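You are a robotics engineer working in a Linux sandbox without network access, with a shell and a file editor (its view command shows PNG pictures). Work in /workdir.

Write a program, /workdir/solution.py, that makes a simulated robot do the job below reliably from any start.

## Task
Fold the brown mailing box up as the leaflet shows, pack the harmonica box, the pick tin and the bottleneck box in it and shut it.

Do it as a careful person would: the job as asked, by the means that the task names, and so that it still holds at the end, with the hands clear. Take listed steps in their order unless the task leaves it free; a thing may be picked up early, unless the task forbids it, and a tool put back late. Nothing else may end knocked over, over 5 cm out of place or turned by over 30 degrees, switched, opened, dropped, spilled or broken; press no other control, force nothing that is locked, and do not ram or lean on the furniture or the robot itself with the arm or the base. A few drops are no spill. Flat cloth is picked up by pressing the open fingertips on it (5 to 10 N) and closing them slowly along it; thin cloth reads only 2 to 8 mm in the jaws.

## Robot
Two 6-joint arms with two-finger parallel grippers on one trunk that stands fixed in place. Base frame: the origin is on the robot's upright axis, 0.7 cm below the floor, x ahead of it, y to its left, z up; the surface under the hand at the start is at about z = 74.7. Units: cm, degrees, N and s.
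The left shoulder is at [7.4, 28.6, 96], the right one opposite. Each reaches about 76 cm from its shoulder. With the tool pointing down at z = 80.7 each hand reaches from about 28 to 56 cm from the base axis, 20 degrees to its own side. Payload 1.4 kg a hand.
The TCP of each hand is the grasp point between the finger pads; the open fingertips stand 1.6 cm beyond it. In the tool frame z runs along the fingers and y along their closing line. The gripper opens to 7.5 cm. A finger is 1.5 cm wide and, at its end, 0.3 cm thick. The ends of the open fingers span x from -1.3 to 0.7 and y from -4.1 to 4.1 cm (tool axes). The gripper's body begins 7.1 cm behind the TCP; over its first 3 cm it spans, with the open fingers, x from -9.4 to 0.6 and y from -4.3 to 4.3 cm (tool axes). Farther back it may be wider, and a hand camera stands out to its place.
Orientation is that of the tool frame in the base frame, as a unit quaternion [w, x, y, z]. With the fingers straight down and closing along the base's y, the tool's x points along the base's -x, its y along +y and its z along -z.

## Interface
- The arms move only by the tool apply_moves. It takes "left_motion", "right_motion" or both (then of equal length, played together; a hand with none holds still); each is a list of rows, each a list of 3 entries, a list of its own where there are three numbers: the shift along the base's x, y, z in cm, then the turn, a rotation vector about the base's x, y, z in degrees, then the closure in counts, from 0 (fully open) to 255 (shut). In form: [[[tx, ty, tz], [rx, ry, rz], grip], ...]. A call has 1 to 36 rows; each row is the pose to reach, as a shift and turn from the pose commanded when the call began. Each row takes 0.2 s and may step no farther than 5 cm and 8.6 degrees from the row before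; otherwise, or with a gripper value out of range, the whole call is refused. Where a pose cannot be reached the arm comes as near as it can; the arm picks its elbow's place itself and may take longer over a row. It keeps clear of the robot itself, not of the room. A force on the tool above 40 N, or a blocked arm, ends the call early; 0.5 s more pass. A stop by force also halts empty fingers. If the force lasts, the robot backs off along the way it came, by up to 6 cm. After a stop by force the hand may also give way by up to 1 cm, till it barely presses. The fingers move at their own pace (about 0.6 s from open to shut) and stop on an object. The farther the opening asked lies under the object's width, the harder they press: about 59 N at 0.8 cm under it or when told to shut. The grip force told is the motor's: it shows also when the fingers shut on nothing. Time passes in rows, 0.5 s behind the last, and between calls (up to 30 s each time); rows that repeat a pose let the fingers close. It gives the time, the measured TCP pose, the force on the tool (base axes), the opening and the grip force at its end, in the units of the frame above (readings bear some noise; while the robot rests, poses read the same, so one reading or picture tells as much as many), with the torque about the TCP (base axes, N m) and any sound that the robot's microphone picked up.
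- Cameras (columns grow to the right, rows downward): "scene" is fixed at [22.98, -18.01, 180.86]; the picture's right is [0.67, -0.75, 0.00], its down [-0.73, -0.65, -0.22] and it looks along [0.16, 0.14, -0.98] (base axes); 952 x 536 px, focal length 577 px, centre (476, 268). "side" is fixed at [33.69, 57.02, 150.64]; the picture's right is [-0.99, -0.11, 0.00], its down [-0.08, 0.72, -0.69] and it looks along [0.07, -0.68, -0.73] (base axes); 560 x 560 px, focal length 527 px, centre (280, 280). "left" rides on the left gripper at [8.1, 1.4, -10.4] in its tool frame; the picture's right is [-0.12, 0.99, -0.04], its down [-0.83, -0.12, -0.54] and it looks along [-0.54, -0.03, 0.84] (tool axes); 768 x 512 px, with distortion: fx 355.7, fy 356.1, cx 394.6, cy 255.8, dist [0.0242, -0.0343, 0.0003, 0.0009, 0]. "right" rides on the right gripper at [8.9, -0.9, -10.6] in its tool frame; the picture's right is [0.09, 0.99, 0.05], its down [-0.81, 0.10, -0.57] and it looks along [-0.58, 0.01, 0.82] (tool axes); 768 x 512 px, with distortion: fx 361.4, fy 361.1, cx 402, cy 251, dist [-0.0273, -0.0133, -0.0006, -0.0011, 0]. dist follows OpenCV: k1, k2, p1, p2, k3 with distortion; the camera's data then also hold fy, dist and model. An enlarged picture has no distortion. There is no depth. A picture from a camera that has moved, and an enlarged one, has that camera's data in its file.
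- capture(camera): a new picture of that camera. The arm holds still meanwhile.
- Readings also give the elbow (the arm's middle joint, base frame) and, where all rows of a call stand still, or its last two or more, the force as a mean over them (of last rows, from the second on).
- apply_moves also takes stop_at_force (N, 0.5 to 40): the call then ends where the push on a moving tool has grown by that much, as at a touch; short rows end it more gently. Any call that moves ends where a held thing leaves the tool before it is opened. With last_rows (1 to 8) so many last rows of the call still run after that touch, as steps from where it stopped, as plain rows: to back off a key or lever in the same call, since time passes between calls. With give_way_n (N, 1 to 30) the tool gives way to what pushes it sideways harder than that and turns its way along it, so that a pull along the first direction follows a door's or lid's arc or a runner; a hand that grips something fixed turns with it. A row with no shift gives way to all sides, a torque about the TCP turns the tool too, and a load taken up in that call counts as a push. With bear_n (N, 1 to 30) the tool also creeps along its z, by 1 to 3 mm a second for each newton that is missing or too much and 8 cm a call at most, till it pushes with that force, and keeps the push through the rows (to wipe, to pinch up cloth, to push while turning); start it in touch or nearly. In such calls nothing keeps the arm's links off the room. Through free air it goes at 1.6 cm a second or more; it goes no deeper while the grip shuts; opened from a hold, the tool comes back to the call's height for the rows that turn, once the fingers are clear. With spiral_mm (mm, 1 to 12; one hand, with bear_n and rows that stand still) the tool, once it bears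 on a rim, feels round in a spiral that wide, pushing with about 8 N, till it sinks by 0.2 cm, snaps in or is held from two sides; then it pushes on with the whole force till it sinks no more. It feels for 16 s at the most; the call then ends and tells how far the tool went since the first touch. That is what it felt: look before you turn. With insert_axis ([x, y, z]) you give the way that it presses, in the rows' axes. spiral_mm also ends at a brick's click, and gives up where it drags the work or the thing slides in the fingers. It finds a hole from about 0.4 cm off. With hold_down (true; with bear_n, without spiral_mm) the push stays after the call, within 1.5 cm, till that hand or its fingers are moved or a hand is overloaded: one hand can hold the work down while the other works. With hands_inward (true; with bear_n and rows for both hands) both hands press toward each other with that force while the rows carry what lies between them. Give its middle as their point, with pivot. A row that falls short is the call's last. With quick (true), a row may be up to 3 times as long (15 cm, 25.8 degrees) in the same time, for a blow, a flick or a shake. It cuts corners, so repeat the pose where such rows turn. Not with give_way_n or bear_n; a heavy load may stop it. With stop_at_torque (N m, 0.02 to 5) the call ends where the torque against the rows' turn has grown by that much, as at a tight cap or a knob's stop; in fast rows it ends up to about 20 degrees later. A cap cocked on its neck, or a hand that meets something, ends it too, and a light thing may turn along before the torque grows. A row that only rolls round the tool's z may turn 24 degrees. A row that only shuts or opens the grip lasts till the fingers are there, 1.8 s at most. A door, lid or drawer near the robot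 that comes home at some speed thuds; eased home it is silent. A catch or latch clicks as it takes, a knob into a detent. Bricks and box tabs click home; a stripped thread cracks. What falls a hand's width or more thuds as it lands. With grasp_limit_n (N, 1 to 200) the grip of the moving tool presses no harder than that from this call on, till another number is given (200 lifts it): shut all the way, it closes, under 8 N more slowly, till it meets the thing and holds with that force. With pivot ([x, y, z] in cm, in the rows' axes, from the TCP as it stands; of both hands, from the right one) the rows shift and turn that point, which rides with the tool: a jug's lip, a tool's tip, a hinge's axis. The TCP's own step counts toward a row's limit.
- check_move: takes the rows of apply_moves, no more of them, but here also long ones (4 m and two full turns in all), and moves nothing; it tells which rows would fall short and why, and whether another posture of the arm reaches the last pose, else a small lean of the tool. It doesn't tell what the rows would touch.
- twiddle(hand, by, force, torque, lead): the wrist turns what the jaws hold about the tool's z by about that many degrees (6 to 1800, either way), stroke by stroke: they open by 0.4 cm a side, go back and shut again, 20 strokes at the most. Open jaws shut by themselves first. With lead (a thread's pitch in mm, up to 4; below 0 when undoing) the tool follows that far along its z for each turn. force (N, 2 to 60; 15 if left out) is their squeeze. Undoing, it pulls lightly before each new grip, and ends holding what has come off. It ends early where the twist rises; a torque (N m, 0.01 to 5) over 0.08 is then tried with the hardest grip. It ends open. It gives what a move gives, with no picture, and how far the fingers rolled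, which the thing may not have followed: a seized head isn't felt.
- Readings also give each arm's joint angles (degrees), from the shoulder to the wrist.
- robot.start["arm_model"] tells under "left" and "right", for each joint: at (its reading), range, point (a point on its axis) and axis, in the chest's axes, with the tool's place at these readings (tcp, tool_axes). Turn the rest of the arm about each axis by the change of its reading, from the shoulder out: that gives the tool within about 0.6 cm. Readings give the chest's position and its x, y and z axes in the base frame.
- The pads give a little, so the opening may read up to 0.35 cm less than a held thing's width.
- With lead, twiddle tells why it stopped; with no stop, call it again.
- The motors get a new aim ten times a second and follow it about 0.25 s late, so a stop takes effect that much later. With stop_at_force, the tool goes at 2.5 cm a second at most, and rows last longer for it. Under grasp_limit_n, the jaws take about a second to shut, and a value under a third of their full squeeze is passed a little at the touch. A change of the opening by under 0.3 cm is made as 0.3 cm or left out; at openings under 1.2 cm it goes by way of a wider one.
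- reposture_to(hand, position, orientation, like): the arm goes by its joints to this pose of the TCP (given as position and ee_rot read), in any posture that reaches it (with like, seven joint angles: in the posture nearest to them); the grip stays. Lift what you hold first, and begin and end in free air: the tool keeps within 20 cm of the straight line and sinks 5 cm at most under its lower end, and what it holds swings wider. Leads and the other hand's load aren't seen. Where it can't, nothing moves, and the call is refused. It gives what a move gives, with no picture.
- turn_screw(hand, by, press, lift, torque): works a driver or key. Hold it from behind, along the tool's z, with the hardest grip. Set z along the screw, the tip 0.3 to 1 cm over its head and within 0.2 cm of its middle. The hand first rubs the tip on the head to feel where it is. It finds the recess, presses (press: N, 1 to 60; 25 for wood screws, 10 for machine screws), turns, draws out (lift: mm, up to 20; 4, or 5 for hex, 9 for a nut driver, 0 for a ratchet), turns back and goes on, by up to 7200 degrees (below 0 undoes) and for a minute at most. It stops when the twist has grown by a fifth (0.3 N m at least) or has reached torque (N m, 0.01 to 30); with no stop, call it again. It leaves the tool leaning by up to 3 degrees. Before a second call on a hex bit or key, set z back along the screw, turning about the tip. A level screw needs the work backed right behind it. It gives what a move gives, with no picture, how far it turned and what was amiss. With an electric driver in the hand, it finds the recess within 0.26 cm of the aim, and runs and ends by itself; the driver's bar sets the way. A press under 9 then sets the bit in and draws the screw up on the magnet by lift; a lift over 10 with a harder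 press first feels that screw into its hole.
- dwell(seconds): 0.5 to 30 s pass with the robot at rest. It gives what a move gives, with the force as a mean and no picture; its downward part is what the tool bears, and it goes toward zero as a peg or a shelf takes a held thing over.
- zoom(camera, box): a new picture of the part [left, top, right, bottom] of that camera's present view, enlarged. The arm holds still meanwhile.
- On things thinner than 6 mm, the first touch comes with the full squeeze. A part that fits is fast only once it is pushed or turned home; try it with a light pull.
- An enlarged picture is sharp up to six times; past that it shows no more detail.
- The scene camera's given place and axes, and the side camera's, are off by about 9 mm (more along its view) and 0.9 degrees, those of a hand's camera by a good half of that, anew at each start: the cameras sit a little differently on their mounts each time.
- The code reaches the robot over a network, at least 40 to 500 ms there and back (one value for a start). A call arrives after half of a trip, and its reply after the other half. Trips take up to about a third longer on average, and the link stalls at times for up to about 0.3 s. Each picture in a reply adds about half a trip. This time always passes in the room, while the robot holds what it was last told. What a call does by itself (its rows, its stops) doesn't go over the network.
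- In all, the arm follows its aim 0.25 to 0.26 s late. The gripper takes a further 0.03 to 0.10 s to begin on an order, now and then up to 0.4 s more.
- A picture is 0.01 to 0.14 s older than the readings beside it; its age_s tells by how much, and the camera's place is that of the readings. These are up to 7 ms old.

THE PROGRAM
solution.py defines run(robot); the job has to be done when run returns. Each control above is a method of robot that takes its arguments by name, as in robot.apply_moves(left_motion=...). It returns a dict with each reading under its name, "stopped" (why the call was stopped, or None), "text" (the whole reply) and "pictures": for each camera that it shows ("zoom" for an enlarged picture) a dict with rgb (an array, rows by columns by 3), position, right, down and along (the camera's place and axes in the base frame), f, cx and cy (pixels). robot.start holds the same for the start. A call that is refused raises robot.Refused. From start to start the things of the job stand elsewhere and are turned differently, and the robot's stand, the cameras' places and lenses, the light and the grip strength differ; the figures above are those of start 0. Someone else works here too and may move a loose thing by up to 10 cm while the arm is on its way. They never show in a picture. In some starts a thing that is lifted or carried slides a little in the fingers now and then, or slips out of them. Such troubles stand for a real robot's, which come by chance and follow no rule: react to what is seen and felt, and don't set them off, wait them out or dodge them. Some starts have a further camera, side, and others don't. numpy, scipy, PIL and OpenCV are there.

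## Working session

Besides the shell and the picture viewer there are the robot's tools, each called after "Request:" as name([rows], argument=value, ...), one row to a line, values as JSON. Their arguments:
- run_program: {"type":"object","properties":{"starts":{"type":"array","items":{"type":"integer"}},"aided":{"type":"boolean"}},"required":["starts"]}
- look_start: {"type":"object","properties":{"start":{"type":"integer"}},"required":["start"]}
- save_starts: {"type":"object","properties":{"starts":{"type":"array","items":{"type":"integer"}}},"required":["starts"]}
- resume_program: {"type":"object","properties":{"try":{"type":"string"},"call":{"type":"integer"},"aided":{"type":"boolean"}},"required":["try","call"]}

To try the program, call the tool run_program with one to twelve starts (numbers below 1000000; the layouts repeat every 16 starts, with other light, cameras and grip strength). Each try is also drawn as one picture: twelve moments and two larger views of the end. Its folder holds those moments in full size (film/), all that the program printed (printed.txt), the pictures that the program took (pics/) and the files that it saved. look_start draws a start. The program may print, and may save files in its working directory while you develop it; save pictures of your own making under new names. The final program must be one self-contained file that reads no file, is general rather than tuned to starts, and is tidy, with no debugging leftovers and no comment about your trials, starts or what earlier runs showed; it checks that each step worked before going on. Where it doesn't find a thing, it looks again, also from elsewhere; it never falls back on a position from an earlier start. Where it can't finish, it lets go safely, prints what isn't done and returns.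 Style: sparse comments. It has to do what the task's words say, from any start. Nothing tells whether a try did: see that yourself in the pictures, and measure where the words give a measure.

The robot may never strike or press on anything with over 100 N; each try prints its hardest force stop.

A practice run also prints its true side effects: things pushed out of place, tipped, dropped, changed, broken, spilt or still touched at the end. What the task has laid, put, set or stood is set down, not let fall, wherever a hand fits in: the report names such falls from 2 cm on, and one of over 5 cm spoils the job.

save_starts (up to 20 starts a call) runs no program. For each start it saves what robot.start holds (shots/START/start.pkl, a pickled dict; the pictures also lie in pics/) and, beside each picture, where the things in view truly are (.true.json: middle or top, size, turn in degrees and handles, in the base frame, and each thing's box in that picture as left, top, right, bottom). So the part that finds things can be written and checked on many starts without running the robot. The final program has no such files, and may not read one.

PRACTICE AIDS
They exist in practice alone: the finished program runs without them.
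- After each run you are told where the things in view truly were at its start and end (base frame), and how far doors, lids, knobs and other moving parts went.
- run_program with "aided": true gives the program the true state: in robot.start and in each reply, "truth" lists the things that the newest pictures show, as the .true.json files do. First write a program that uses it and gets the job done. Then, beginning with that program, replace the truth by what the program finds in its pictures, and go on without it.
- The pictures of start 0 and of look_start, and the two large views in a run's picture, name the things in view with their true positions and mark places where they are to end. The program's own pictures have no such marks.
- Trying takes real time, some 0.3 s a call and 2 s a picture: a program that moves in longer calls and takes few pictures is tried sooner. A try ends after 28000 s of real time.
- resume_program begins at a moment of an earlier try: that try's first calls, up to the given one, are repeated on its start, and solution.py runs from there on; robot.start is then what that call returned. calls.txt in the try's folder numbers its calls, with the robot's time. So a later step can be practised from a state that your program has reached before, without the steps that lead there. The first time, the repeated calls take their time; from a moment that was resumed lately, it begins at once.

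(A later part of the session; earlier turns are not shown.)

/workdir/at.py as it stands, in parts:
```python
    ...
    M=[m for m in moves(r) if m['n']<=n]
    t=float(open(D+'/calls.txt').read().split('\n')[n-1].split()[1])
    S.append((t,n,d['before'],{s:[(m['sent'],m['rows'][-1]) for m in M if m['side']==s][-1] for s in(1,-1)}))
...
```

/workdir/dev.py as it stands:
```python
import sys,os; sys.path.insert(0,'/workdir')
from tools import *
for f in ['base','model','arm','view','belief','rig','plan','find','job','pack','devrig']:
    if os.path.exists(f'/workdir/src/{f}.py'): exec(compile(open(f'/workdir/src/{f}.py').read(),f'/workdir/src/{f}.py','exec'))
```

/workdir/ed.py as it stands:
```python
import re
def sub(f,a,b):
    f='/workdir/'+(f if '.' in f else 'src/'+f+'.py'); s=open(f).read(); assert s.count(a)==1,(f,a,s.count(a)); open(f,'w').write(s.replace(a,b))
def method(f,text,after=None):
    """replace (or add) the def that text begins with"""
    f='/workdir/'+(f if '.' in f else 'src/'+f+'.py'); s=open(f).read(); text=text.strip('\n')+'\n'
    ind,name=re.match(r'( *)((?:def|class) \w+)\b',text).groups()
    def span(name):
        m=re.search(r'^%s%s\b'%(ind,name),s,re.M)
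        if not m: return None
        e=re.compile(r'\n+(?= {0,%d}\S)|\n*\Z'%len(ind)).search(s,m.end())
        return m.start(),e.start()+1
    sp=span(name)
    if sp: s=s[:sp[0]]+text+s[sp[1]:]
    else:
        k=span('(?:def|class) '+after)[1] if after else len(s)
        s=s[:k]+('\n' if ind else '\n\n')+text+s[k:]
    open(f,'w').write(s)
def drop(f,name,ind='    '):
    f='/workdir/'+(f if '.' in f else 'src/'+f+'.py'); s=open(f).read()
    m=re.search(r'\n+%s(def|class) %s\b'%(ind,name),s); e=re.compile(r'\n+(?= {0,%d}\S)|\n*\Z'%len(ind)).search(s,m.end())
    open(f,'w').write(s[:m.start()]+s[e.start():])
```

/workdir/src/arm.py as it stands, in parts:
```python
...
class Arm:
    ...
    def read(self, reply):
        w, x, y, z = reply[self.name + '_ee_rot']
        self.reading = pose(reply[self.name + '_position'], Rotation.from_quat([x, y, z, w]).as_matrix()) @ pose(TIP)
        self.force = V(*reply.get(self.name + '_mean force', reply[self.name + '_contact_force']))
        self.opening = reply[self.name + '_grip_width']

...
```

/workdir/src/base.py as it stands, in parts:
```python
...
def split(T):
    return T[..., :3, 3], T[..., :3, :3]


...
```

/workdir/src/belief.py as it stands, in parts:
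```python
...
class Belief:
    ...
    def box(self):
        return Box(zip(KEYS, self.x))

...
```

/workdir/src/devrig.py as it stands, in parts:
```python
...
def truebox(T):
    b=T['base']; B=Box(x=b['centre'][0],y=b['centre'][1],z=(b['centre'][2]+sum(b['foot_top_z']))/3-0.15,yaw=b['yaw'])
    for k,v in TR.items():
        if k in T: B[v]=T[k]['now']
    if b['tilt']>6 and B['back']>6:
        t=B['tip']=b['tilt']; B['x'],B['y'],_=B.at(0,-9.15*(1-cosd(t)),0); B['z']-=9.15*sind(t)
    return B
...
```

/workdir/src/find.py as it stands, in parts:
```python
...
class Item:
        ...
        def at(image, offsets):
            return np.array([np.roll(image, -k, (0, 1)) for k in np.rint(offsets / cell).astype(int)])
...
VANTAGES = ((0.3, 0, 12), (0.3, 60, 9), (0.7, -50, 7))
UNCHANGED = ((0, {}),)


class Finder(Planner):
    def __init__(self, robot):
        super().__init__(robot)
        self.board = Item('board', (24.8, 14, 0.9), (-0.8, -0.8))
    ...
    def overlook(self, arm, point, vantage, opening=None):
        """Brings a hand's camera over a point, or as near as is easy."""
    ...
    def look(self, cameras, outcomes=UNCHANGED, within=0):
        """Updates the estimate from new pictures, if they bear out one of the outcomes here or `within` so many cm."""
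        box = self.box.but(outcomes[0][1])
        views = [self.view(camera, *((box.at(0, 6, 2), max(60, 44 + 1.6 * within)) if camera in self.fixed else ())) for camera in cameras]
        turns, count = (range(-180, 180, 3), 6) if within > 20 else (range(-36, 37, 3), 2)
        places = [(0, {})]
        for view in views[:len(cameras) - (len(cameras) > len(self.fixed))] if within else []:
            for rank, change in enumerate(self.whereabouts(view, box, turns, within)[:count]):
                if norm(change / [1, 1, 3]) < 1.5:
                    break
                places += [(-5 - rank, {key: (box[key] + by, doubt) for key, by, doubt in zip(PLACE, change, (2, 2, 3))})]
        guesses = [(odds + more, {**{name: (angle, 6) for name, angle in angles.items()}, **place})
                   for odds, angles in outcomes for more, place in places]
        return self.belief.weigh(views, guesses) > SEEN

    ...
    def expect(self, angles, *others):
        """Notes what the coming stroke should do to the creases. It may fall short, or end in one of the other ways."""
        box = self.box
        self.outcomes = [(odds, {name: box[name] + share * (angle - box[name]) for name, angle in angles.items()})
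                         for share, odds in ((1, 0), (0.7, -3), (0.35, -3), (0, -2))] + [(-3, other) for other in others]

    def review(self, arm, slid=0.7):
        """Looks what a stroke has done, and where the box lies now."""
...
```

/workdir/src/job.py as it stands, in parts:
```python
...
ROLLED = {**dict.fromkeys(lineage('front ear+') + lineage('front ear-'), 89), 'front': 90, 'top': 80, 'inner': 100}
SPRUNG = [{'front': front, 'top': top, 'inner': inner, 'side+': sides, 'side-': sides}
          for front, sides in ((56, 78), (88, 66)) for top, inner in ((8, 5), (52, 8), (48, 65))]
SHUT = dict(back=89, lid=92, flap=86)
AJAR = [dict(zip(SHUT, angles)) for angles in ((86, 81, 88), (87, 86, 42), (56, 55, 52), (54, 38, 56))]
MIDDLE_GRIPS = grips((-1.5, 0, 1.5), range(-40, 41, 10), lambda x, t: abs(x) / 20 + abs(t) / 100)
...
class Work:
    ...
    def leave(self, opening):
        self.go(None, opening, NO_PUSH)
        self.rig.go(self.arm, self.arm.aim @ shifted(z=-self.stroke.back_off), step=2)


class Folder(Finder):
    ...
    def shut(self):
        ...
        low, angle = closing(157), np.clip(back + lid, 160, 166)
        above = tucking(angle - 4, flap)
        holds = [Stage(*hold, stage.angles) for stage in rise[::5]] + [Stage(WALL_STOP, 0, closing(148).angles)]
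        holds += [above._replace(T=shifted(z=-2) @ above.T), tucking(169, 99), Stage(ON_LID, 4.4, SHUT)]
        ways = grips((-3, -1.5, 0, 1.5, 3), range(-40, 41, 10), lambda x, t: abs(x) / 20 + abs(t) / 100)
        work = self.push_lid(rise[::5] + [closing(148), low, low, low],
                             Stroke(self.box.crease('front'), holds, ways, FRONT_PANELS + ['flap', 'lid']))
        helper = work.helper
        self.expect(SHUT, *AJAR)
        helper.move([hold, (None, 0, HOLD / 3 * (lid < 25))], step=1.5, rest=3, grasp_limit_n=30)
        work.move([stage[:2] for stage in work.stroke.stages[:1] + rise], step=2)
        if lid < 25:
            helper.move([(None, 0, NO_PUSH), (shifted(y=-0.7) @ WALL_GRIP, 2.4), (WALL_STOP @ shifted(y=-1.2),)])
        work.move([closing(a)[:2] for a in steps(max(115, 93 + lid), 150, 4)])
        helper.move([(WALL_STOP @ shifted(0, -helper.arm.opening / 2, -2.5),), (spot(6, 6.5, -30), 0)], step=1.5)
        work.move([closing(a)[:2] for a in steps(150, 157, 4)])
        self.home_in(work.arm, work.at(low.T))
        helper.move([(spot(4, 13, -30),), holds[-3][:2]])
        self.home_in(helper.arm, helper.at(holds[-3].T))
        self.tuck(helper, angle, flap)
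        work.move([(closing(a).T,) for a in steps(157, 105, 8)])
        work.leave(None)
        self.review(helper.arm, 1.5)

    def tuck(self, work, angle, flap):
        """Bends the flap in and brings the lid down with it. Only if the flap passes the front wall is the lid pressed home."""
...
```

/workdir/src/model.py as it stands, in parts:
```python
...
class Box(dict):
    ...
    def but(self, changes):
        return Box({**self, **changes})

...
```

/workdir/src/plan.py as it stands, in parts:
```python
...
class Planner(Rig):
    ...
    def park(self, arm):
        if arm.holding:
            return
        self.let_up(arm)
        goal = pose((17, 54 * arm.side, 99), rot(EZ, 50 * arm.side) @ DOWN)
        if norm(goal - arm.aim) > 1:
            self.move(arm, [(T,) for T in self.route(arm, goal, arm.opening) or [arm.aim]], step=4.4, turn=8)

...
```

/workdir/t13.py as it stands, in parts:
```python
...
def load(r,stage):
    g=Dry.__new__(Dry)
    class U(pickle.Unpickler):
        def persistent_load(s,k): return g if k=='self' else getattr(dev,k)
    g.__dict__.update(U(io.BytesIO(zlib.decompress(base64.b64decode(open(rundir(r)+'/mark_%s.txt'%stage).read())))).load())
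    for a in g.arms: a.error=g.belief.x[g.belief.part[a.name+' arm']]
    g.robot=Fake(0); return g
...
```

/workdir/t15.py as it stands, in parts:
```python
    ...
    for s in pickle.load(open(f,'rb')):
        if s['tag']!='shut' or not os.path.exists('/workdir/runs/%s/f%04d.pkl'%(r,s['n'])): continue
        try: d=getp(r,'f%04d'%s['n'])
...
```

```bash
cd /workdir && cat src/belief.py src/rig.py src/devrig.py
```

```text
class Fit:
    """Fits the box and the camera's shift to a view's edges; they are `mean` + `basis` @ x, with x of spread 1."""

    def __init__(self, view, mean, basis):
        rng = np.random.default_rng(0)
        self.x = np.zeros(basis.shape[1])
        for width, starts in ((1.0, 70), (1.0, 15), (0.5, 6), (0.2, 3), (0.05, 1), (0.0, 1)):
            self.put(view, mean + basis @ self.x)
            lines = EdgeLines(view, self.box, basis, width)
            blurs = [lines.spread * b for b in (0.7, 0.5, 0.35, 0.35, 0.25, 0.18, 0.12, 0.08, 0.05, 0.05)]
            runs = [settle(lines, rng.normal(size=len(self.x)) * width * (j > 1), -self.x,
                           blurs[(0, 5, 2)[min(j, 2)]:]) for j in range(starts)]
            step, self.H, like, self.score = max(runs, key=lambda r: r[3])
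            self.x = self.x + step
        self.put(view, mean + basis @ self.x)
        cut = lines.weight * (EDGE_CREASE[lines.k] == 0)
        self.support = float(cut @ like / (cut.sum() + 1e-6))
        self.good = self.support > (0.35 if self.score > 0 else SEEN) and cut @ like > 15

    def put(self, view, values):
        self.box = Box(zip(KEYS, values))
        view.place(values[len(KEYS):])


class Belief:
    """A Kalman estimate of the box, of both arms' errors and of where the cameras truly sit."""

    def __init__(self):
        mount, stand = np.r_[[0.4] * 3, [0.4] * 3], np.r_[[1.0] * 3, [0.9] * 3]
        parts = {'box': (0, np.full(len(KEYS), 0.1)), 'left arm': (ARM_ERROR, ARM_DOUBT), 'right arm': (ARM_ERROR, ARM_DOUBT),
                 'left': (0, mount), 'right': (0, mount), 'scene': (0, stand), 'side': (0, stand)}
        ends = np.cumsum([len(doubt) for _, doubt in parts.values()])
        self.part = {name: slice(end - len(parts[name][1]), end) for name, end in zip(parts, ends)}
        self.x = np.concatenate([mean + 0 * doubt for mean, doubt in parts.values()])
        self.C = np.diag(np.concatenate([doubt for _, doubt in parts.values()]) ** 2)
        self.locked = set()

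    @property
    def box(self):
        return Box(zip(KEYS, self.x))

    def expect(self, key, value, doubt):
        i = KEYS.index(key)
        self.C[i, :] = self.C[:, i] = 0
        self.x[i], self.C[i, i] = value, doubt ** 2

    def lock(self, angles):
        self.locked.update(angles)
        for name, angle in angles.items():
            self.expect(name, angle, 0.3)

    def loosen(self, keys, doubt):
        for i in map(KEYS.index, set(keys) - self.locked):
            self.C[i, i] += doubt ** 2

    def distrust(self, arm):
        part = self.part[arm.name + ' arm']
        self.C[part, part] += np.diag(ARM_DOUBT ** 2)

    def measure(self, A, values, noise):
        gain = self.C @ A.T @ np.linalg.inv(A @ self.C @ A.T + noise ** 2 * np.eye(len(A)))
        self.x += gain @ (values - A @ self.x)
        self.C -= gain @ A @ self.C

    def prior(self, view):
        """Mean and basis of the box and the view's shift, and how the whole estimate follows them."""
        M = np.vstack([np.eye(len(self.x))[self.part['box']], view.terms])
        cov = M @ self.C @ M.T
        cov[-6:, -6:] += view.scatter
        basis = np.linalg.cholesky(cov + 1e-8 * np.eye(len(cov)))
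        return M @ self.x, basis, np.linalg.solve(basis, M @ self.C).T

    def absorb(self, view):
        mean, basis, follow = self.prior(view)
        fit = Fit(view, mean, basis)
        if fit.good:
            self.x += follow @ fit.x
            self.C -= follow @ (np.eye(len(mean)) - np.linalg.inv(fit.H)) @ follow.T
        view.place((mean + basis @ fit.x * fit.good)[len(KEYS):])
        return fit

    def weigh(self, views, guesses):
        """Takes in views under the guess that explains them best. A guess is its odds and {key: (value, doubt)}.

        Tells the largest share of the box's edges that one of the views bears out.
        """
        outcomes = []
        for odds, guess in guesses:
            belief = copy.deepcopy(self)
            for key, (value, doubt) in guess.items():
                belief.expect(key, value, doubt)
            fits = [belief.absorb(view) for view in views]
            outcomes.append((odds + sum(fit.score for fit in fits), belief, fits))
        _, best, fits = max(outcomes, key=lambda outcome: outcome[0])
        support = max(fit.support * fit.good for fit in fits)
        if support > SEEN:
            self.x[:], self.C = best.x, best.C
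        return support


# ---------------------------------------------------------------- the robot

def find_fingertip(view, tip, R, y):
    """The picture point of the fingertip's corner that is expected at `y` along the closing line, or None."""
    centre = view.project(tip + R @ V(0.55, y, 0))
    up = unit(centre - view.project(tip + R @ V(0.6, y + 0.05 * np.sign(y), -1)))
    right, k, step = V(-up[1], up[0]), view.f[0] / np.linalg.norm(tip - view.p), 0.02
    a, b = np.arange(-1.8, 1.8, step), np.arange(1.8, -3, -step)
    red = view.sample(view.rgb, centre + k * (a[None, :, None] * right + b[:, None, None] * up)).max(2)
    dark = cv2.threshold(red, 0, 1, cv2.THRESH_BINARY_INV + cv2.THRESH_OTSU)[1]
    dark = cv2.morphologyEx(dark, cv2.MORPH_OPEN, np.ones((11, 7), np.uint8))
    count, labels, stats, _ = cv2.connectedComponentsWithStats(dark)
    if count < 2:
        return None
    i = 1 + np.argmax(stats[1:, cv2.CC_STAT_AREA])
    finger, top = labels == i, stats[i, cv2.CC_STAT_TOP]
    if not 3 < top < len(b) - 55 or finger[top + 10].sum() * step > 0.75 or finger[top + 50].sum() * step > 1.6:
        return None
    return centre + k * ((a[0] + np.flatnonzero(finger[top + 4]).mean() * step) * right + (b[top] + step / 2) * up)


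class Rig:
    clicks = 0

    def __init__(self, robot):
        self.robot = robot
        self.left, self.right = self.arms = [Arm(name, robot.start) for name in ('left', 'right')]
        self.fixed = {name: View(pic) for name, pic in robot.start['pictures'].items() if name in ('scene', 'side')}
        self.belief = Belief()
        for arm in self.arms:
            arm.error = self.belief.x[self.belief.part[arm.name + ' arm']]

    @property
    def box(self):
        return self.belief.box

    def other(self, arm):
        return self.right if arm is self.left else self.left

    def call(self, control, **arguments):
        reply = getattr(self.robot, control)(**arguments)
        self.clicks += len(re.findall('heard:.*click', reply['text']))
        if 'left_position' in reply:
            for arm in self.arms:
                arm.read(reply)
        return reply

    def move(self, arm, path, step=3.0, turn=7.0, rest=0, resumes=4, **options):
        """Takes a hand through waypoints (pose, opening, push); what is left out or None stays."""
        now, rows = (arm.aim, arm.wanted_opening, arm.push), []
        for waypoint in path:
            goal = [old if new is None else new for new, old in itertools.zip_longest(waypoint, now)]
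            shift = between(now[0], goal[0])
            asked = between(*(Posture(arm.side, T).pushing(push) for T, _, push in (now, goal)))
            count = int(max(norm(shift[3:]) / step, norm(shift[:3]) / turn, norm(asked[3:]) / 4.4, norm(asked[:3]) / 8,
                            norm((goal[2] - now[2])[:3]) / 4, 0.1) + 0.99)
            rows += [(nudged(now[0], shift * u), goal[1], now[2] + (goal[2] - now[2]) * u) for u in np.arange(1, count + 1) / count]
            now = goal
        rows += rows[-1:] * rest
        return all(self.play(arm, rows[i:i + 36], options, resumes) for i in range(0, len(rows), 36))

    def play(self, arm, rows, options, resumes):
        wanted = [arm.as_read(T, push) for T, _, push in rows]
        poses = [Posture(arm.side, T).pushing(row[2]) for T, row in zip(wanted, rows)]
        motion = [[((T - arm.sent) @ V(*-TIP, 1))[:3].tolist(), rotvec((T @ inv(arm.sent))[:3, :3]).tolist(),
                   int(np.clip(round(255 * (1 - row[1] / FULL_OPENING)), 0, 255))] for T, row in zip(poses, rows)]
        reply = self.call('apply_moves', **{arm.name + '_motion': motion}, **options)
        short = re.search(r'row (\d+):.*?short by ([\d.]+) cm and ([\d.]+)', reply['text'])
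        before, last = arm.sent, int(short.group(1)) - 1 if short else -1
        arm.wanted, (_, arm.wanted_opening, arm.push), arm.sent = wanted[last], rows[last], poses[last]
        if reply['stopped']:
            other = self.other(arm)
            held, push = other.aim, other.push
            for each in self.arms:
                each.wanted, each.sent, each.push, each.astray = each.reading, each.reading, NO_PUSH, True
            if not (resumes and re.search(r'left the tool|\(%s hand\)' % other.name, reply['text'])):
                return False
            row = re.search(r'stopped in row (\d+)', reply['text'])
            return ((not push.any() or self.go(other, held, None, push))
                    and self.move(arm, rows[int(row.group(1)) - 1 if row else -1:], resumes=resumes - 1, **options))
        if short:
            back = between(poses[last], ([before] + poses)[last])
            back *= min(1, (float(short.group(2)) + float(short.group(3)) / 5) / (norm(back[3:]) + norm(back[:3]) / 5 + 0.01))
            arm.wanted, arm.sent, arm.astray = nudged(arm.wanted, back), nudged(arm.sent, back), True
        return norm(rows[last][0] - rows[-1][0]) < 0.5

    def go(self, arm, T=None, opening=None, push=None, **options):
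        return self.move(arm, [(T, opening, push)], **options)

    def hold(self, seconds=8):
        self.call('dwell', seconds=seconds)

    def regain(self, arm):
        """After a stop the commanded pose is only roughly known; in free air this sets it anew."""
        if arm.astray:
            p, R = split(arm.sent @ pose(-TIP))
            try:
                self.call('reposture_to', hand=arm.name, position=p.tolist(), orientation=np.roll(Rotation.from_matrix(R).as_quat(), 1).tolist())
                arm.astray = False
            except self.robot.Refused:
                pass

    def home_in(self, arm, T, within=0.15, tries=2):
        """Makes up for the joints' friction till the hand is where it should be."""
        for _ in range(tries):
            miss = T[:3, 3] - arm.tip
            if norm(miss) > within:
                self.go(arm, pose(miss * min(1, 1.5 / norm(miss))) @ arm.aim)

    def view(self, camera, centre=None, size=None):
        """A new picture, enlarged to `size` cm around `centre` if that is given, placed by the present estimate."""
        arm = {'left': self.left, 'right': self.right}.get(camera)
        if centre is None:
            view = View(self.call('capture', camera=camera)['pictures'][camera])
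        else:
            whole = self.view(camera) if arm else self.fixed[camera]
            if not arm:
                whole.place(self.belief.x[self.belief.part[camera]].copy())
            half = min(whole.f[0] * size / 2 / np.linalg.norm(centre - whole.p), whole.h / 2 - 1)
            middle = np.clip(whole.project(centre), half, V(whole.w, whole.h) - half)
            part = [int(v) for v in (*(middle - half), *(middle + half))]
            view = View(self.call('zoom', camera=camera, box=part)['pictures']['zoom'])
        return self.placed(view, camera)

    def placed(self, view, camera):
        arm = {'left': self.left, 'right': self.right}.get(camera)
        part = self.belief.part
        view.terms = np.zeros((6, len(self.belief.x)))
        if arm:
            posture = Posture(arm.side, arm.reading)
            J = posture.joint_effects() * JOINT_SCATTER
            view.pivot, view.scatter = posture.tip, J @ J.T + np.diag(np.repeat([0.1, 0.04], 3) ** 2)
            view.terms[:, part[camera + ' arm']] = posture.error_terms(arm.push)
            view.terms[:, part[camera]] = np.kron(np.eye(2), posture.R)
        else:
            view.terms[:, part[camera]] = np.eye(6)
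            view.scatter = np.diag(np.repeat([0.015, 0.03], 3) ** 2)
        view.place(view.terms @ self.belief.x)
        for each in self.arms:
            T = each.pose
            for piece in hand_pieces(each.opening, each.camera)[:6 if each is arm else None]:
                view.hide(moved(T, piece), 0.25 if each is arm else 0.6)
            for a, b, radius in Posture(each.side, T).links() if each is not arm else []:
                view.hide(np.linspace(a, b, 6), radius + 0.5)
        return view

    def sight_fingers(self, arm):
        """Learns from the fingertips in a hand's picture how its camera sits on the hand."""
        view = self.view(arm.name, arm.tip, 10)
        view.place(np.zeros(6))
        ys = [0.0] if arm.opening < 0.3 else [s * (arm.opening / 2 + 0.12) for s in (1, -1)]
        tip, R = split(arm.reading)
        found = [find_fingertip(view, tip, R, y) for y in ys]
        if any(uv is None for uv in found):
            return False
        corners = moved(arm.reading, np.array([(0.55, y, 0) for y in ys]))
        expected = view.project(corners)
        A = np.zeros((expected.size, len(self.belief.x)))
        for j, nudge in enumerate(np.kron(np.eye(2), R).T):
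            view.place(0.05 * nudge)
            A[:, self.belief.part[arm.name].start + j] = (view.project(corners) - expected).ravel() / 0.05
        self.belief.measure(A, (np.array(found) - expected).ravel(), 0.003 * view.f[0])
        return True


import pickle, time, base64, zlib
np.set_printoptions(suppress=True, precision=2, linewidth=220)
TR={'left side':'side-','right side':'side+','left front ear':'front ear-','right front ear':'front ear+','left back ear':'back ear-','right back ear':'back ear+','front wall':'front','wall top':'top','inner wall':'inner','back wall':'back','lid':'lid','left lid wing':'wing-','right lid wing':'wing+','lid flap':'flap'}
AB={'side-':'S-','side+':'S+','front ear-':'FE-','front ear+':'FE+','back ear-':'BE-','back ear+':'BE+','front':'F','top':'T','inner':'I','back':'B','lid':'L','wing-':'W-','wing+':'W+','flap':'FL'}
def truebox(T):
    b=T['base']; B=Box(x=b['centre'][0],y=b['centre'][1],z=(b['centre'][2]+sum(b['foot_top_z']))/3-0.15,yaw=b['yaw'])
    for k,v in TR.items():
        if k in T: B[v]=T[k]['now']
    if b['tilt']>6 and B['back']>6:
        t=B['tip']=b['tilt']; B['x'],B['y'],_=B.at(0,-9.15*(1-cosd(t)),0); B['z']-=9.15*sind(t)
    return B
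def draw(view,box,col=(0,255,0),im=None,r=20):
    if im is None: im=view.rgb[:,:,::-1].copy()
    k,P,*_=box.edges(view.p); UV=view.project(P)
    for kk,uv,ok in zip(k,UV,view.shows(UV)):
        if ok: cv2.circle(im,(int(uv[0]*16),int(uv[1]*16)),r,col if not EDGE_CREASE[kk] else (255,128,0),-1,cv2.LINE_AA,4)
    return im
SAVED=STAGE=UNTIL=None; NOSIDE=False; VERBOSE=()
STAGES=['survey','fold_sides','fold_ears','fold_front','fold_back','fold_wings','pack_all','shut_lid']
import io,traceback
Plain=Job
LAST=[0,0]; _weigh=Belief.weigh
def weigh(b,views,guesses):
    LAST[:]=_weigh(b,views,guesses),guesses; return LAST[0]
Belief.weigh=weigh
class Job(Plain):
    verbose=False
    def __init__(self, robot):
        self.truth={}; self.n=0; self.shots=[]; self.t=0; self.tag=''; self.fresh=set(); self.chosen=''
        self.robot=robot
        if not SAVED: super().__init__(robot)
        else:
            class U(pickle.Unpickler):
                def persistent_load(s,k): return self if k=='self' else globals()[k]
            self.__dict__.update(min((U(io.BytesIO(zlib.decompress(base64.b64decode(s)))).load() for s in SAVED),key=lambda d:sum(norm((a.reading@pose(-TIP))[:3,3]-robot.start[a.name+'_position']) for a in d['arms'])+abs(d['t']-robot.start['t'])))
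            for a in self.arms: a.error=self.belief.x[self.belief.part[a.name+' arm']]
        if NOSIDE is True or NOSIDE==2 and not SAVED and round(self.fixed['scene'].p0[0]*100)%2: self.fixed.pop('side',None)
        self.log('cameras',*self.fixed)
        self.note(robot.start)
    def mark(self,name):
        self.call('dwell',seconds=0.5)
        for v in self.fixed.values(): v.rgb=v.tones=v.free=None
        class P(pickle.Pickler):
            def persistent_id(s,o): return 'self' if o is self else o.__name__ if isinstance(o,type) and globals().get(o.__name__) is o and o.__module__==__name__ else None
        f=io.BytesIO(); P(f).dump({k:v for k,v in self.__dict__.items() if k not in('robot','shots','views','reply')})
        open('mark_%s.txt'%name,'w').write(base64.b64encode(zlib.compress(f.getvalue())).decode())
        self.log('MARK',name,self.n,'t=%.0f'%self.t)
    def log(self,*a):
        with open('log.txt','a') as f: print(*a,file=f)
    def note(self,r):
        self.t=r.get('t',self.t); self.reply=r
        for t in r.get('truth') or []:
            k=t['name'].replace('brown mailing box','').strip() or 'base'; self.truth[k]=t; self.fresh.add(TR.get(k,k))
    def call(self,control,**kw):
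        self.n+=1
        if control=='apply_moves': self.fresh=set()
        r=super().call(control,**kw); self.note(r)
        if control not in('zoom','capture','check_move'):
            extra=[l for l in r['text'].split('\n') if not re.match(r'(None|stops so|t:|left_|right_|chest|left joints|right joints)',l)]
            if extra: self.log('   !! [%d]'%self.n,self.tag,re.sub(r'\(the readings.*|out of reach, app.*?can:','',' / '.join(extra)))
        return r
    def play(self,arm,rows,options,*a):
        ok=super().play(arm,rows,options,*a); r=self.reply
        with open('moves.pkl','ab') as f: pickle.dump(dict(n=self.n,ok=ok,side=arm.side,sent=arm.sent,rows=rows,read=arm.reading,F=r[arm.name+'_contact_force'],Fm=arm.force,M=r[arm.name+'_moment'],tag=self.tag,w=arm.opening),f)
        with open('long.txt','a') as f: print(self.state(),file=f)
        if self.tag.split(' ')[0] in VERBOSE and not self.__dict__.get('travelling'): self.snap()
        return ok
    def travel(self,*a,**k):
        self.travelling=True
        try: super().travel(*a,**k)
        finally: self.travelling=False
    def view(self,camera,*a):
        v=super().view(camera,*a); v.n,v.cam=self.n,camera; self.__dict__.setdefault('views',[]).append(v); del self.views[:-6]
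        return v
    def keep(self,view,im=None):
        cv2.imwrite('v%04d.jpg'%view.n,view.rgb[:,:,::-1] if im is None else im,[1,85])
        self.shots.append(dict(n=view.n,cam=view.cam,tag=self.tag))
        pickle.dump(self.shots,open('shots.pkl','wb'))
    def packview(self,v):
        return dict(view={a:b for a,b in v.__dict__.items() if a not in('rgb','tones','free')},rgb=cv2.imencode('.jpg',v.rgb,[1,97,cv2.IMWRITE_JPEG_SAMPLING_FACTOR,0x111111])[1],free=cv2.imencode('.png',v.free)[1])
    def look(self,cameras,*a,**k):
        before=(self.belief.x.copy(),self.belief.C.copy())
        ok=super().look(cameras,*a,**k); vs=self.views[-len(cameras):]; s,guesses=LAST
        for v in vs: self.keep(v,draw(v,self.box))
        pickle.dump(dict(views=[self.packview(v) for v in vs],before=before,truth=self.truth,fresh=self.fresh,a=[guesses],tag=self.tag,s=s),open('f%04d.pkl'%self.n,'wb'))
        if s<0.55 and len(cameras)>1 or s<0.55 and 'scene' in cameras: self.log('   [%d] %s %s %.2f'%(self.n,self.tag,'+'.join(c[:2] for c in cameras),s))
        return ok
    def spot(self,item,near,cameras):
        ok=super().spot(item,near,cameras); vs=self.views[-len(cameras):]; t=self.truth.get(item.name)
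        for v in vs:
            im=v.rgb[:,:,::-1].copy()
            if ok: cv2.polylines(im,[cv2.convexHull(np.int32(v.project(moved(item.T,item.corners))))],True,(0,255,0),1)
            self.keep(v,im)
        pickle.dump(dict(views=[self.packview(v) for v in vs],near=near,item=item.name,truth=self.truth,x=self.belief.x),open('i%04d.pkl'%self.n,'wb'))
        self.log('   [%d] spot %s %s'%(self.n,item.name[:4],'+'.join(c[:2] for c in cameras)),'LOST' if not ok else item.place.round(1),*([] if not(ok and t) else ['err',(item.place-V(*t['centre'][:2],t['foot_top_z'][0])).round(1),'' if item.round else '%+.0f'%wrap(atand(item.T[1,0],item.T[0,0])-t['yaw'],180),'TILT%d'%t['tilt'] if t['tilt']>3 else '']))
        return ok
    def snap(self,size=44,at=(0,3,3)):
        self.keep(self.view('side' if 'side' in self.fixed else 'scene',min((a.tip for a in self.arms if not a.holding and not (a.push==HOLD).all()),key=lambda p:norm(p-self.box.at(0,5,0))),30))
    def review(self,*a,**k):
        r=super().review(*a,**k); self.log(self.state(True)); return r
    def set_hands(self,o):
        if o.score<0.5: self.log('   set %s %.2f'%(self.tag,o.score),o.arm and o.arm.name)
        return super().set_hands(o)
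    def recover(self):
        self.log('   MISHAP',self.tag,sys.exc_info()[1]); super().recover(); self.log(self.state(True))
    def state(self,review=False):
        b=self.box; f=lambda v,d:'['+' '.join('%.*f'%(d,x) for x in v)+']'
        T=truebox(self.truth) if 'base' in self.truth else b; key='was%d'%review
        was=self.__dict__.get(key,Box()); self.__dict__[key]=dict(T)
        d=[wrap(b[k]-T[k]) for k in STATE[:4]]; s=''
        if max(abs(wrap(T[k]-was[k])) for k in STATE)>1: s+='box %.1f %.1f %.0f '%(T['x'],T['y'],T['yaw'])+('tilt%d '%self.truth['base']['tilt'] if 'base' in self.truth and self.truth['base']['tilt'] else '')
        if (np.abs(d)>[.5,.5,.35,2]).any(): s+='ERR(%+.1f %+.1f %+.1f %+.0f) '%tuple(d)
        wrong=lambda k: review and k in self.fresh and abs(b[k]-T[k])>5 and k not in('top','inner')
        s+=' '.join('%s=%.0f%s'%(AB[k],T[k],'(%.0f)'%b[k] if wrong(k) else '') for k in AB if abs(T[k]-was[k])>1.5 or wrong(k))
        if not review: s+=''.join(' | %s%s F%s w%.1f'%(a.name[0].upper(),f((inv(b.T)@a.pose)[:3,3],1),f(a.force@b.T[:3,:3],0),a.opening) for a in self.arms if a.tip[2]<b['z']+20 and not (a.push==HOLD).all())
        return '[%d] %s: %s'%(self.n,self.tag,s)
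import sys
def tagged(name):
    def f(self,*a,**k):
        if name in STAGES and not (STAGES.index(STAGE) if STAGE else -1)<STAGES.index(name)<=(STAGES.index(UNTIL) if UNTIL else 9): return
        old=self.tag; self.tag=' '.join([name]+[AB.get(v,v) if isinstance(v,str) else v.name[:4] if isinstance(v,Item) else '%.0f,%.0f,%.0f'%(v['x'],v['y'],v['yaw']) for v in (a[0][-1:] if name=='carry' else a[:1]) if isinstance(v,(str,Item,Box))])
        try: r=getattr(Plain,name)(self,*a,**k)
        except Exception as e:
            if name in STAGES: self.log('TROUBLE',self.tag,repr(e),*([] if isinstance(e,Trouble) else traceback.format_exc().split('\n')[-7:-2]))
            raise
        if name in STAGES: self.mark(name)
        self.tag=old; return r
    setattr(Job,name,f)
for _n in STAGES+'break_crease stand_up overbend carry fold_ear lift_front roll_front lift_back raise_back lay_lid shut pack draw press_front tuck change_hold'.split(): tagged(_n)
def why(g,st,box=None):
    box=box or g.box
    for arm in [a for a in g.arms if not a.holding and st.only in (None,a)]:
        P=box.T@st.poses; E=arm.ease(P)
        R=np.array([room(hand_at(arm,st.poses[:,i],s.opening),box.but(s.angles),s.floor,st.held) for i,s in enumerate(st.stages[:1]+st.stages)]).T+0.5
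        C=np.array([g.clear_of_things(hand_at(arm,P[:,i],s.opening),st.held) for i,s in enumerate(st.stages[:1]+st.stages)]).T/1.5
        i=np.argmax(np.min([E,R,C],0).min(1))
        g.log('  why',arm.name,'x%.0f t%.0f'%(st.grips[i][0,3],atand(st.grips[i][0,2],st.grips[i][2,2])),'ease',E[i].round(1),'room',R[i].round(1),'things',C[i].round(1),'q',Posture(arm.side,P[i,np.argmin(E[i])]).q.round())
```

```bash
cd /workdir && cat > t16.py <<'E'
from u import *
import glob,re
for f in sorted(glob.glob('/workdir/runs/0[789]*/long.txt')):
    r=f.split('/')[-2]
    L=open(f).read().split('\n')
    calls={int(l.split()[0].strip(':')):l for l in open(f.replace('long.txt','calls.txt')) if l.split() and l.split()[0].strip(':').isdigit()}
    ns=[int(l[1:l.index(']')]) for l in L if '] tuck' in l]
    if not ns: continue
    groups=np.split(ns,np.flatnonzero(np.diff(ns)>3)+1)
    fs=sorted(int(os.path.basename(p)[1:5]) for p in glob.glob('/workdir/runs/%s/f0*.pkl'%r))
    out=[]
    for g in groups:
        pressed=(np.diff(g)>1).any()
        nx=[n for n in fs if n>g[-1]]
        if not nx: continue
        d=pickle.load(open('/workdir/runs/%s/f%04d.pkl'%(r,nx[0]),'rb'))
        if 'base' not in d['truth']: continue
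        T=truebox(d['truth'])
        out.append('%d n%d %s %s'%(nx[0],len(g),'PRESSED' if pressed else '-',[round(T[k]) for k in('back','lid','flap')]))
    print(r,out)
E
./py t16.py
```

```text
085_start0 ['540 n5 PRESSED [88, 94, 85]', '567 n5 PRESSED [88, 94, 85]']
085_start10 ['528 n5 PRESSED [88, 94, 85]']
085_start11 ['576 n5 PRESSED [88, 94, 85]']
085_start2 ['603 n5 PRESSED [88, 94, 85]']
085_start3 ['673 n5 PRESSED [88, 94, 85]']
088_start17 ['512 n5 PRESSED [88, 94, 85]', '539 n5 PRESSED [88, 94, 85]', '564 n5 PRESSED [88, 94, 85]', '595 n5 PRESSED [88, 94, 85]']
088_start19 ['558 n5 PRESSED [88, 94, 85]']
088_start20 ['523 n5 PRESSED [88, 94, 85]']
088_start21 ['560 n7 PRESSED [84, 67, 46]', '590 n5 PRESSED [88, 94, 85]']
088_start22 ['672 n5 PRESSED [88, 94, 85]']
088_start23 ['529 n7 PRESSED [88, 94, 85]']
088_start25 ['504 n5 PRESSED [88, 94, 85]']
088_start28 ['509 n5 PRESSED [88, 94, 85]']
088_start30 ['572 n5 PRESSED [88, 94, 85]']
088_start31 ['499 n5 PRESSED [88, 94, 85]']
```

```bash
cd /workdir && cat > e_.py <<'E'
from ed import *
sub('find','''UNCHANGED = ((0, {}),)
''','''UNCHANGED = ((0, {}),)


def roughly(angles, doubt=6):
    return {name: (angle, doubt) for name, angle in angles.items()}
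''')
sub('find',"box = self.box.but(outcomes[0][1])","box = self.box.but({name: angle for name, (angle, _) in outcomes[0][1].items()})")
sub('find','''        guesses = [(odds + more, {**{name: (angle, 6) for name, angle in angles.items()}, **place})
                   for odds, angles in outcomes for more, place in places]
''','''        guesses = [(odds + more, {**angles, **place}) for odds, angles in outcomes for more, place in places]
''')
sub('find','''[(odds, {name: box[name] + share * (angle - box[name]) for name, angle in angles.items()})''','''[(odds, roughly({name: box[name] + share * (angle - box[name]) for name, angle in angles.items()}))''')
sub('job','''SPRUNG = [{'front': front, 'top': top, 'inner': inner, 'side+': sides, 'side-': sides}''','''SPRUNG = [roughly({'front': front, 'top': top, 'inner': inner, 'side+': sides, 'side-': sides})''')
sub('job','''SHUT = dict(back=89, lid=92, flap=86)
AJAR = [dict(zip(SHUT, angles)) for angles in ((86, 81, 88), (87, 86, 42), (56, 55, 52), (54, 38, 56))]''','''SHUT = dict(back=88, lid=94, flap=85)
LID_RESTS = [roughly(dict(zip(SHUT, angles)), doubt) for *angles, doubt in
             ((88, 94, 85, 2), (86, 81, 88, 2), (87, 86, 42, 2), (84, 67, 48, 6), (56, 55, 52, 6), (54, 38, 56, 6))]''')
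sub('job',"self.expect(SHUT, *AJAR)","self.expect(SHUT, *LID_RESTS)")
sub('job','''        work.leave(None)
        self.review(helper.arm, 1.5)''','''        work.leave(None)
        self.park(work.arm)
        self.overlook(helper.arm, self.box.at(0, -9, 8), 0)
        self.review(helper.arm, 1.5)''')
E
./py e_.py && cat src/plan.py && cat mk.py
```

```text
# ---------------------------------------------------------------- planning

TIP_BALLS, FINGER_BALLS = 12, 52
HOLD = force(-12 * EZ)
FAIR = 0.25
Option = collections.namedtuple('Option', 'score cost stroke arm grip hold')
Stage = collections.namedtuple('Stage', 'T opening angles floor press', defaults=({}, np.eye(4), 0))


def lean(degrees):
    return turned(-EX, degrees)


def spot(out, up, inward=0.0):
    """A hand's frame beside a crease, with the jaws across it and leaning `inward`."""
    return shifted(0, out, -up) @ lean(inward)


def on_flap(angle, radius):
    """The frame of a hand that holds a flap by its faces, `radius` from the crease."""
    return lean(angle - 90) @ shifted(z=-radius)


def grips(places, tilts, cost):
    """Ways to set the hand in a frame: along its x, tilted about the closing line, either way round."""
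    ways = list(itertools.product(places, tilts, (0, 180)))
    return (np.array([shifted(x) @ turned(EY, tilt) @ turned(EZ, flip) for x, tilt, flip in ways]),
            np.array([cost(x, tilt) for x, tilt, _ in ways]))


def pokes():
    """Ways to point shut fingers at a spot from above."""
    tilts = [(0, 0)] + list(itertools.product((20, 38), range(0, 360, 45)))
    Rs = np.array([rot(EZ, way) @ rot(EX, tilt) @ rot(EZ, roll) @ DOWN for tilt, way in tilts for roll in range(0, 360, 45)])
    return pose(R=Rs)


def gap(balls, others):
    (P, r), (Q, s) = balls, others
    Q, s = Q.reshape(-1, 3), np.broadcast_to(s, Q.shape[:-1]).ravel()
    return ((cdist(P.reshape(-1, 3), Q) - s).min(1).reshape(P.shape[:-1]) - r).min(-1)


def hand_at(arm, T, opening):
    balls = hand_balls(opening, arm.camera)
    return moved(T, balls[:, :3]), balls[:, 3]


def nearest(distances, held):
    """The least of these distances; the fingers may touch what is `held`."""
    for name in distances.keys() & held:
        distances[name][..., :FINGER_BALLS] = np.inf
    return np.min(list(distances.values()), 0)


def room(balls, box, floor=None, held=()):
    """How far balls are from the table and the box. In the blank's frame, if the floor's pose in it is given."""
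    P, r = balls
    distances = box.distances(P, floor)
    distances['table'] = P[..., 2] - (box['z'] if floor is None else 0)
    return (nearest(distances, held) - r)[..., TIP_BALLS if held else 0:].min(-1)


class Stroke:
    """A hand's work on the box: its stages in the frame `base`, the grips to choose from and the panels it touches."""

    def __init__(self, base, stages, ways, held, back_off=4.0, helper=None, only=None):
        self.base, self.stages, (self.grips, self.costs) = base, stages, ways
        self.held, self.back_off, self.helper, self.only = held, back_off, helper, only
        first = base @ stages[0].T @ self.grips @ shifted(z=-back_off)
        self.poses = np.stack([first] + [stage.floor @ base @ stage.T @ self.grips for stage in stages], 1)
        self.rooms = self.shuns = None

    def room(self, arm, box):
        if self.rooms is None:
            self.rooms = np.min([room(hand_at(arm, self.poses[:, i], stage.opening), box.but(stage.angles), stage.floor, self.held)
                                 for i, stage in enumerate(self.stages[:1] + self.stages)], 0)
        return 0.5 + self.rooms


class Planner(Rig):
    """Scores are in cm of clearance, or the like of it; 1 is ample and 0 is none."""

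    lid_spread = False

    def clear_of_things(self, balls, held=(), floor=None):
        """How far balls are from the things on the table; the box's contents go with it if its floor is given a pose."""
        P, r = balls
        inside = P if floor is None else moved(self.box.T @ inv(floor), P)
        distances = {name: prism.distance(inside if name in self.contents else P) for name, prism in self.things.items()}
        return (nearest({**distances, 'far': 0 * P[..., 0] + 30}, held) - r).min(-1)

    def scores(self, arm, stroke, box):
        poses = box.T @ stroke.poses
        scores = np.minimum(arm.ease(poses).min(1), 1)
        if scores.max() <= 0:
            return scores
        limits = [scores, stroke.room(arm, box)]
        for i, stage in enumerate(stroke.stages, 1):
            hand = hand_at(arm, poses[:, i], stage.opening)
            limits += [self.clear_of_things(hand, stroke.held, box.T @ stage.floor) / 1.5]
            if stage.press:
                limits += [arm.ease(Posture(arm.side, poses[:, i]).pushing(force(-stage.press * EZ))),
                           -self.table.beside(hand[0][:, :TIP_BALLS]).max(1) / 2]
        if self.other(arm).holding:
            limits += [(gap(self.bulk(arm, poses), self.bulk(self.other(arm), self.other(arm).holding.on(box))).min(1) - 1) / 4]
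        if stroke.shuns is not None:
            limits += [(gap(self.bulk(arm, poses[:, -1]), self.bulk(self.other(arm), stroke.shuns)) - 1) / 4]
        return np.min(limits, 0)

    def bulk(self, arm, T=None):
        return arm.bulk(Posture(arm.side, arm.pose if T is None else T))

    def way_cost(self, arm, T):
        return np.abs(Posture(arm.side, T).q - Posture(arm.side, arm.pose).q).max(-1) / 1000

    def options(self, stroke, box):
        """The best grips for a stroke; where it needs a helper, each with the best hold of the other hand."""
        for arm in [arm for arm in self.arms if not arm.holding and stroke.only in (None, arm)]:
            scores = self.scores(arm, stroke, box)
            costs = stroke.costs + self.way_cost(arm, box.T @ stroke.poses[:, 0])
            best = [i for i in np.argsort(costs - scores) if scores[i] > 0]
            if best and not stroke.helper:
                yield Option(scores[best[0]], costs[best[0]], stroke, arm, stroke.grips[best[0]], None)
            elif best:
                holds, poses, hold_scores, hold_costs = self.holds(self.other(arm), stroke, box)
                helper, radii = self.bulk(self.other(arm), box.T @ poses)
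                for i in best[::len(best) // 20 + 1]:
                    worker = self.bulk(arm, box.T @ stroke.poses[i])[0].reshape(poses.shape[1], -1, len(radii), 3)
                    apart = np.min([gap((helper[:, k], radii), (balls, radii)) for k, balls in enumerate(worker)], 0)
                    both = np.minimum(np.minimum(hold_scores, scores[i]), (apart - 1) / 4)
                    j = np.argmax(both - hold_costs - (both <= 0))
                    yield Option(both[j], hold_costs[j] + costs[i], stroke, arm, stroke.grips[i], holds[j])

    def choose(self, strokes, box):
        options = [option for stroke in strokes for option in self.options(stroke, box) if option.score > 0]
        return max(options, key=lambda o: o.score - o.cost - (o.score < FAIR), default=Option(0, 0, None, None, None, None))

    def holds(self, arm, stroke, box):
        """The ways in which `arm` can steady the box: grips, poses, scores and costs. By default shut fingers press on it."""
        if isinstance(stroke.helper, Stroke):
            ways = stroke.helper
            return ways.grips, ways.poses, self.scores(arm, ways, box), ways.costs + self.way_cost(arm, box.T @ ways.poses[:, 0])
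        states = [box.but(stage.angles) for stage in stroke.stages[::-2]]
        points = block((-5.5, 0, 5.5), (-5.5, 0, 6.5), [0.3])
        for name, ys in (('lid', (17, 24)), ('front', [-12])):
            if name in stroke.helper and all(abs(state[n]) < 4 for state in states for n in lineage(name)):
                points += block((-4.5, 4.5), ys, [0.3])
        poses = np.concatenate(np.array([pose(p) for p in points])[:, None] @ pokes())
        scores = np.minimum(arm.ease(Posture(arm.side, box.T @ poses).pushing(HOLD)), arm.ease(box.T @ poses @ shifted(z=-4)))
        keep = np.argsort(-scores)[:max((scores > 0).sum(), 1)]
        poses, scores = poses[keep], np.minimum(scores[keep], 1)
        for state in states:
            scores = np.minimum(scores, room(hand_at(arm, poses, 0), state, np.eye(4), ['floor']) * 1.5)
        stays = np.abs(box.T @ poses - arm.aim).max((1, 2)) < 1
        stays &= self.way_cost(arm, box.T @ poses) < 0.008
        return poses, poses[:, None], scores, self.way_cost(arm, box.T @ poses) + 0.5 * (1 + poses[:, 2, 2]) + 0.2 * ~stays

    def lid_room(self, T):
        """How far from other things and the robot's shelf the lid would lie, while it is raised and laid on the table."""
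        outline = self.box.but({'tip': 0, 'back': 0, 'lid': 0}).outline()
        P = moved(T, outline[outline[:, 1] > 14.7])
        return np.minimum(self.clear_of_things((P, 0)), P[..., 0].min(-1) - 14) if self.lid_spread else np.inf

    def places(self):
        """The poses that the box can be slid to, each with its way there; those first where both hands reach all round it."""
        box = self.box
        here, step = V(*(box[key] for key in PLACE)), V(2, 3, 10)
        low, high = np.int32((V((25, -22, here[2] - 205), (51, 43, here[2] + 205)) - here) / step)
        cells = np.array(sorted(block(*map(range, np.minimum(low, 0), np.maximum(high, 0) + 1)), key=any))
        goals = here + cells * step
        T = pose(goals * [1, 1, 0] + box['z'] * EZ, from_rotvec(goals * EZ))
        outline = moved(T, box.but({'tip': 0, 'back': box['back'] - box['tip'] / 3}).outline())
        support = self.table.beside(moved(T, np.array(block((-4, 4), (-13, 14), [0]) + [(0, 29, 0)]))).max(1)
        shelf = (outline[..., 0] + 7 * (outline[..., 2] < box['z'] + 2.5)).min(1) - 15
        limits = [self.clear_of_things((outline, 0), floor=T) - 0.3, shelf, 65 - outline[..., 0].max(1), -support]
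        good = (limits[0] > 0.5) & (self.lid_room(T) > 1.3)
        for arm in [arm for arm in self.arms if arm.holding]:
            limits += [arm.ease(T @ arm.holding.held) - 0.1]
            good &= (arm.ease(T @ arm.holding.held @ shifted(z=-5)) > 0) & (arm.ease(T @ inv(box.T) @ arm.holding.on(box)) > FAIR)
        free = np.all([limit > min(limit[0] - 0.1, 0) for limit in limits], 0)
        goals, good, tree = goals[free], (good & (np.min(limits, 0) > 0))[free], KDTree(cells[free])
        lengths, before = dijkstra(tree.sparse_distance_matrix(tree, 1.8, output_type='coo_matrix'), indices=0, return_predecessors=True)
        boxes = [box.but(dict(zip(PLACE, goal))) for goal in goals]
        for i in np.argsort(lengths):
            boxes[i].way = boxes[before[i]].way + [boxes[i]] if before[i] >= 0 else []
        off = np.column_stack([goals[:, 0] - 40, goals[:, 1] + 5 * cosd(goals[:, 2]), wrap(goals[:, 2], 180) / 4])
        return [boxes[i] for i in np.argsort(norm(off, axis=1) + 1.2 * lengths) if good[i] and lengths[i] < np.inf]

    def place_for(self, rate, score):
        """A place for the box that rates well, or None if none beats this score."""
        best = None
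        for rank, box in enumerate(self.places()):
            there = rate(box)
            if there > score + 0.05:
                best, score = box, there
            if best and score > max(0.75 - rank / 400, 0.5):
                break
        return best

    def route(self, arm, goal, opening, load=None):
        """Poses on a clear way to `goal`, or None. `load` is what the hand holds, as balls in its frame."""
        def blend(at):
            return np.maximum(1 - np.abs(at[:, None] - np.arange(4)), 0)
        ends, box, rng = np.array([arm.aim, goal]), self.box, np.random.default_rng(0)
        q = Posture(arm.side, ends).q
        shares = np.r_[np.linspace(0, 1, 8, False), np.linspace(1, 2, 26, False), np.linspace(2, 3, 9)]
        seeds = Posture(arm.side, np.array([[shifted(z=max(box['z'] + height - T[2, 3], 0)) @ T for T in ends]
                                            for height in (0, 7, 12, 18, 26, 34)])).q
        for scatter, count, slack in ((0, 1, 0.1), (10, 6, 0.3), (25, 12, 0.4), (10, 8, 0.5), (20, 12, 0.7), (6, 8, 1.0)):
            vias = np.concatenate([seeds + (k > 0) * scatter * rng.normal(size=seeds.shape) * V(1, 0.5, 0.5, 1, 1, 2) for k in range(count)])
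            knots = np.array([[q[0], *pair, q[1]] for pair in np.clip(vias, [-140, -60, 48, -77, -75, -108], [140, 100, 160, 77, 75, 108])])
            T = hand_pose(arm.side, blend(shares) @ knots)
            hand, bulk = hand_at(arm, T, max(opening, arm.opening)), self.bulk(arm, T)
            parts = [hand, (bulk[0][..., 4:, :], bulk[1][4:])] + ([(moved(T, load[0]), load[1])] if load else [])
            clear = np.min([np.minimum(room(part, box), self.clear_of_things(part)) for part in parts]
                           + [6 * arm.ease(T), gap(bulk, self.bulk(self.other(arm))) - 1.5], 0)
            turn = np.degrees(norm(np.diff(T[..., :3, :3], axis=1), axis=(2, 3)) / 1.414)
            rows = np.cumsum(np.maximum(norm(np.diff(T[..., :3, 3], axis=1), axis=2) / 3.8, turn / 7.2), 1)
            rows = np.pad(rows, ((0, 0), (1, 0)))
            needed = np.minimum(np.minimum(clear[:, :1] + 0.5 * rows, clear[:, -1:] + 0.5 * (rows[:, -1:] - rows)) - 0.4, 2.0)
            short = np.maximum(needed - clear, 0).max(1)
            ranks = np.argsort(rows[:, -1] + 40 * short)
            i, seeds = ranks[0], knots[ranks[:6], 1:3] if scatter else seeds
            if short[i] < slack:
                return [*hand_pose(arm.side, blend(np.interp(steps(0, rows[i, -1], 1), rows[i], shares)[1:-1]) @ knots[i]), goal]
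        return None

    def travel(self, arm, goal, opening=None, load=None):
        opening = arm.wanted_opening if opening is None else opening
        self.let_up(arm)
        way = self.route(arm, goal, opening, load)
        if way is None or gap(self.bulk(arm, goal), self.bulk(self.other(arm))) < 2:
            self.park(self.other(arm))
            way = self.route(arm, goal, opening, load)
        if way is None or not self.move(arm, [(T, opening) for T in way], step=4.4, turn=8):
            raise Mishap('the %s hand found no clear way' % arm.name)
        self.regain(arm)

    def park(self, arm):
        if arm.holding:
            return
        self.let_up(arm)
        goal = pose((17, 54 * arm.side, 99), rot(EZ, 50 * arm.side) @ DOWN)
        if norm(goal - arm.aim) > 1:
            self.move(arm, [(T,) for T in self.route(arm, goal, arm.opening) or [arm.aim]], step=4.4, turn=8)

    def let_up(self, arm):
        """Takes a hand off the blank that it has been steadying."""
        if arm.push.any():
            self.move(arm, [(None, None, NO_PUSH), (arm.aim @ shifted(z=-4),)])

    def steady(self, arm, hold):
        T = self.box.T @ hold
        if not (arm.push.any() and self.way_cost(arm, T) < 0.008 and norm(T - arm.aim) < 2):
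            self.travel(arm, T @ shifted(z=-4), 0)
            self.move(arm, [(T @ shifted(z=-1),), (T,), (None, None, HOLD)], step=1.5)
import sys,glob,os,re,py_compile
args=sys.argv[1:]; mark=None
if '-m' in args:
    i=args.index('-m'); mark=args[i+1]; del args[i:i+2]
final='final' in args
s=''.join(open(f'/workdir/src/{p}.py').read() for p in ['base','model','arm','view','belief','rig','plan','find','job','pack']+['devrig']*(not final))
if mark:
    runs,name=mark.split(':'); ds=[sorted(glob.glob(f'/workdir/runs/{run}*'))[0] for run in runs.split(',')]
    s+='SAVED=%r\nSTAGE=%r\n'%([open(f'{d}/mark_{name}.txt').read() for d in ds],name)
    for d in ds: print(d,re.search(r'MARK %s (\d+)'%name,open(d+'/log.txt').read()).group(0))
for a in args*(not final): s+=open(a).read() if os.path.exists(a) else a+'\n'
open('/workdir/solution.py','w').write(s); py_compile.compile('/workdir/solution.py',doraise=True)
```

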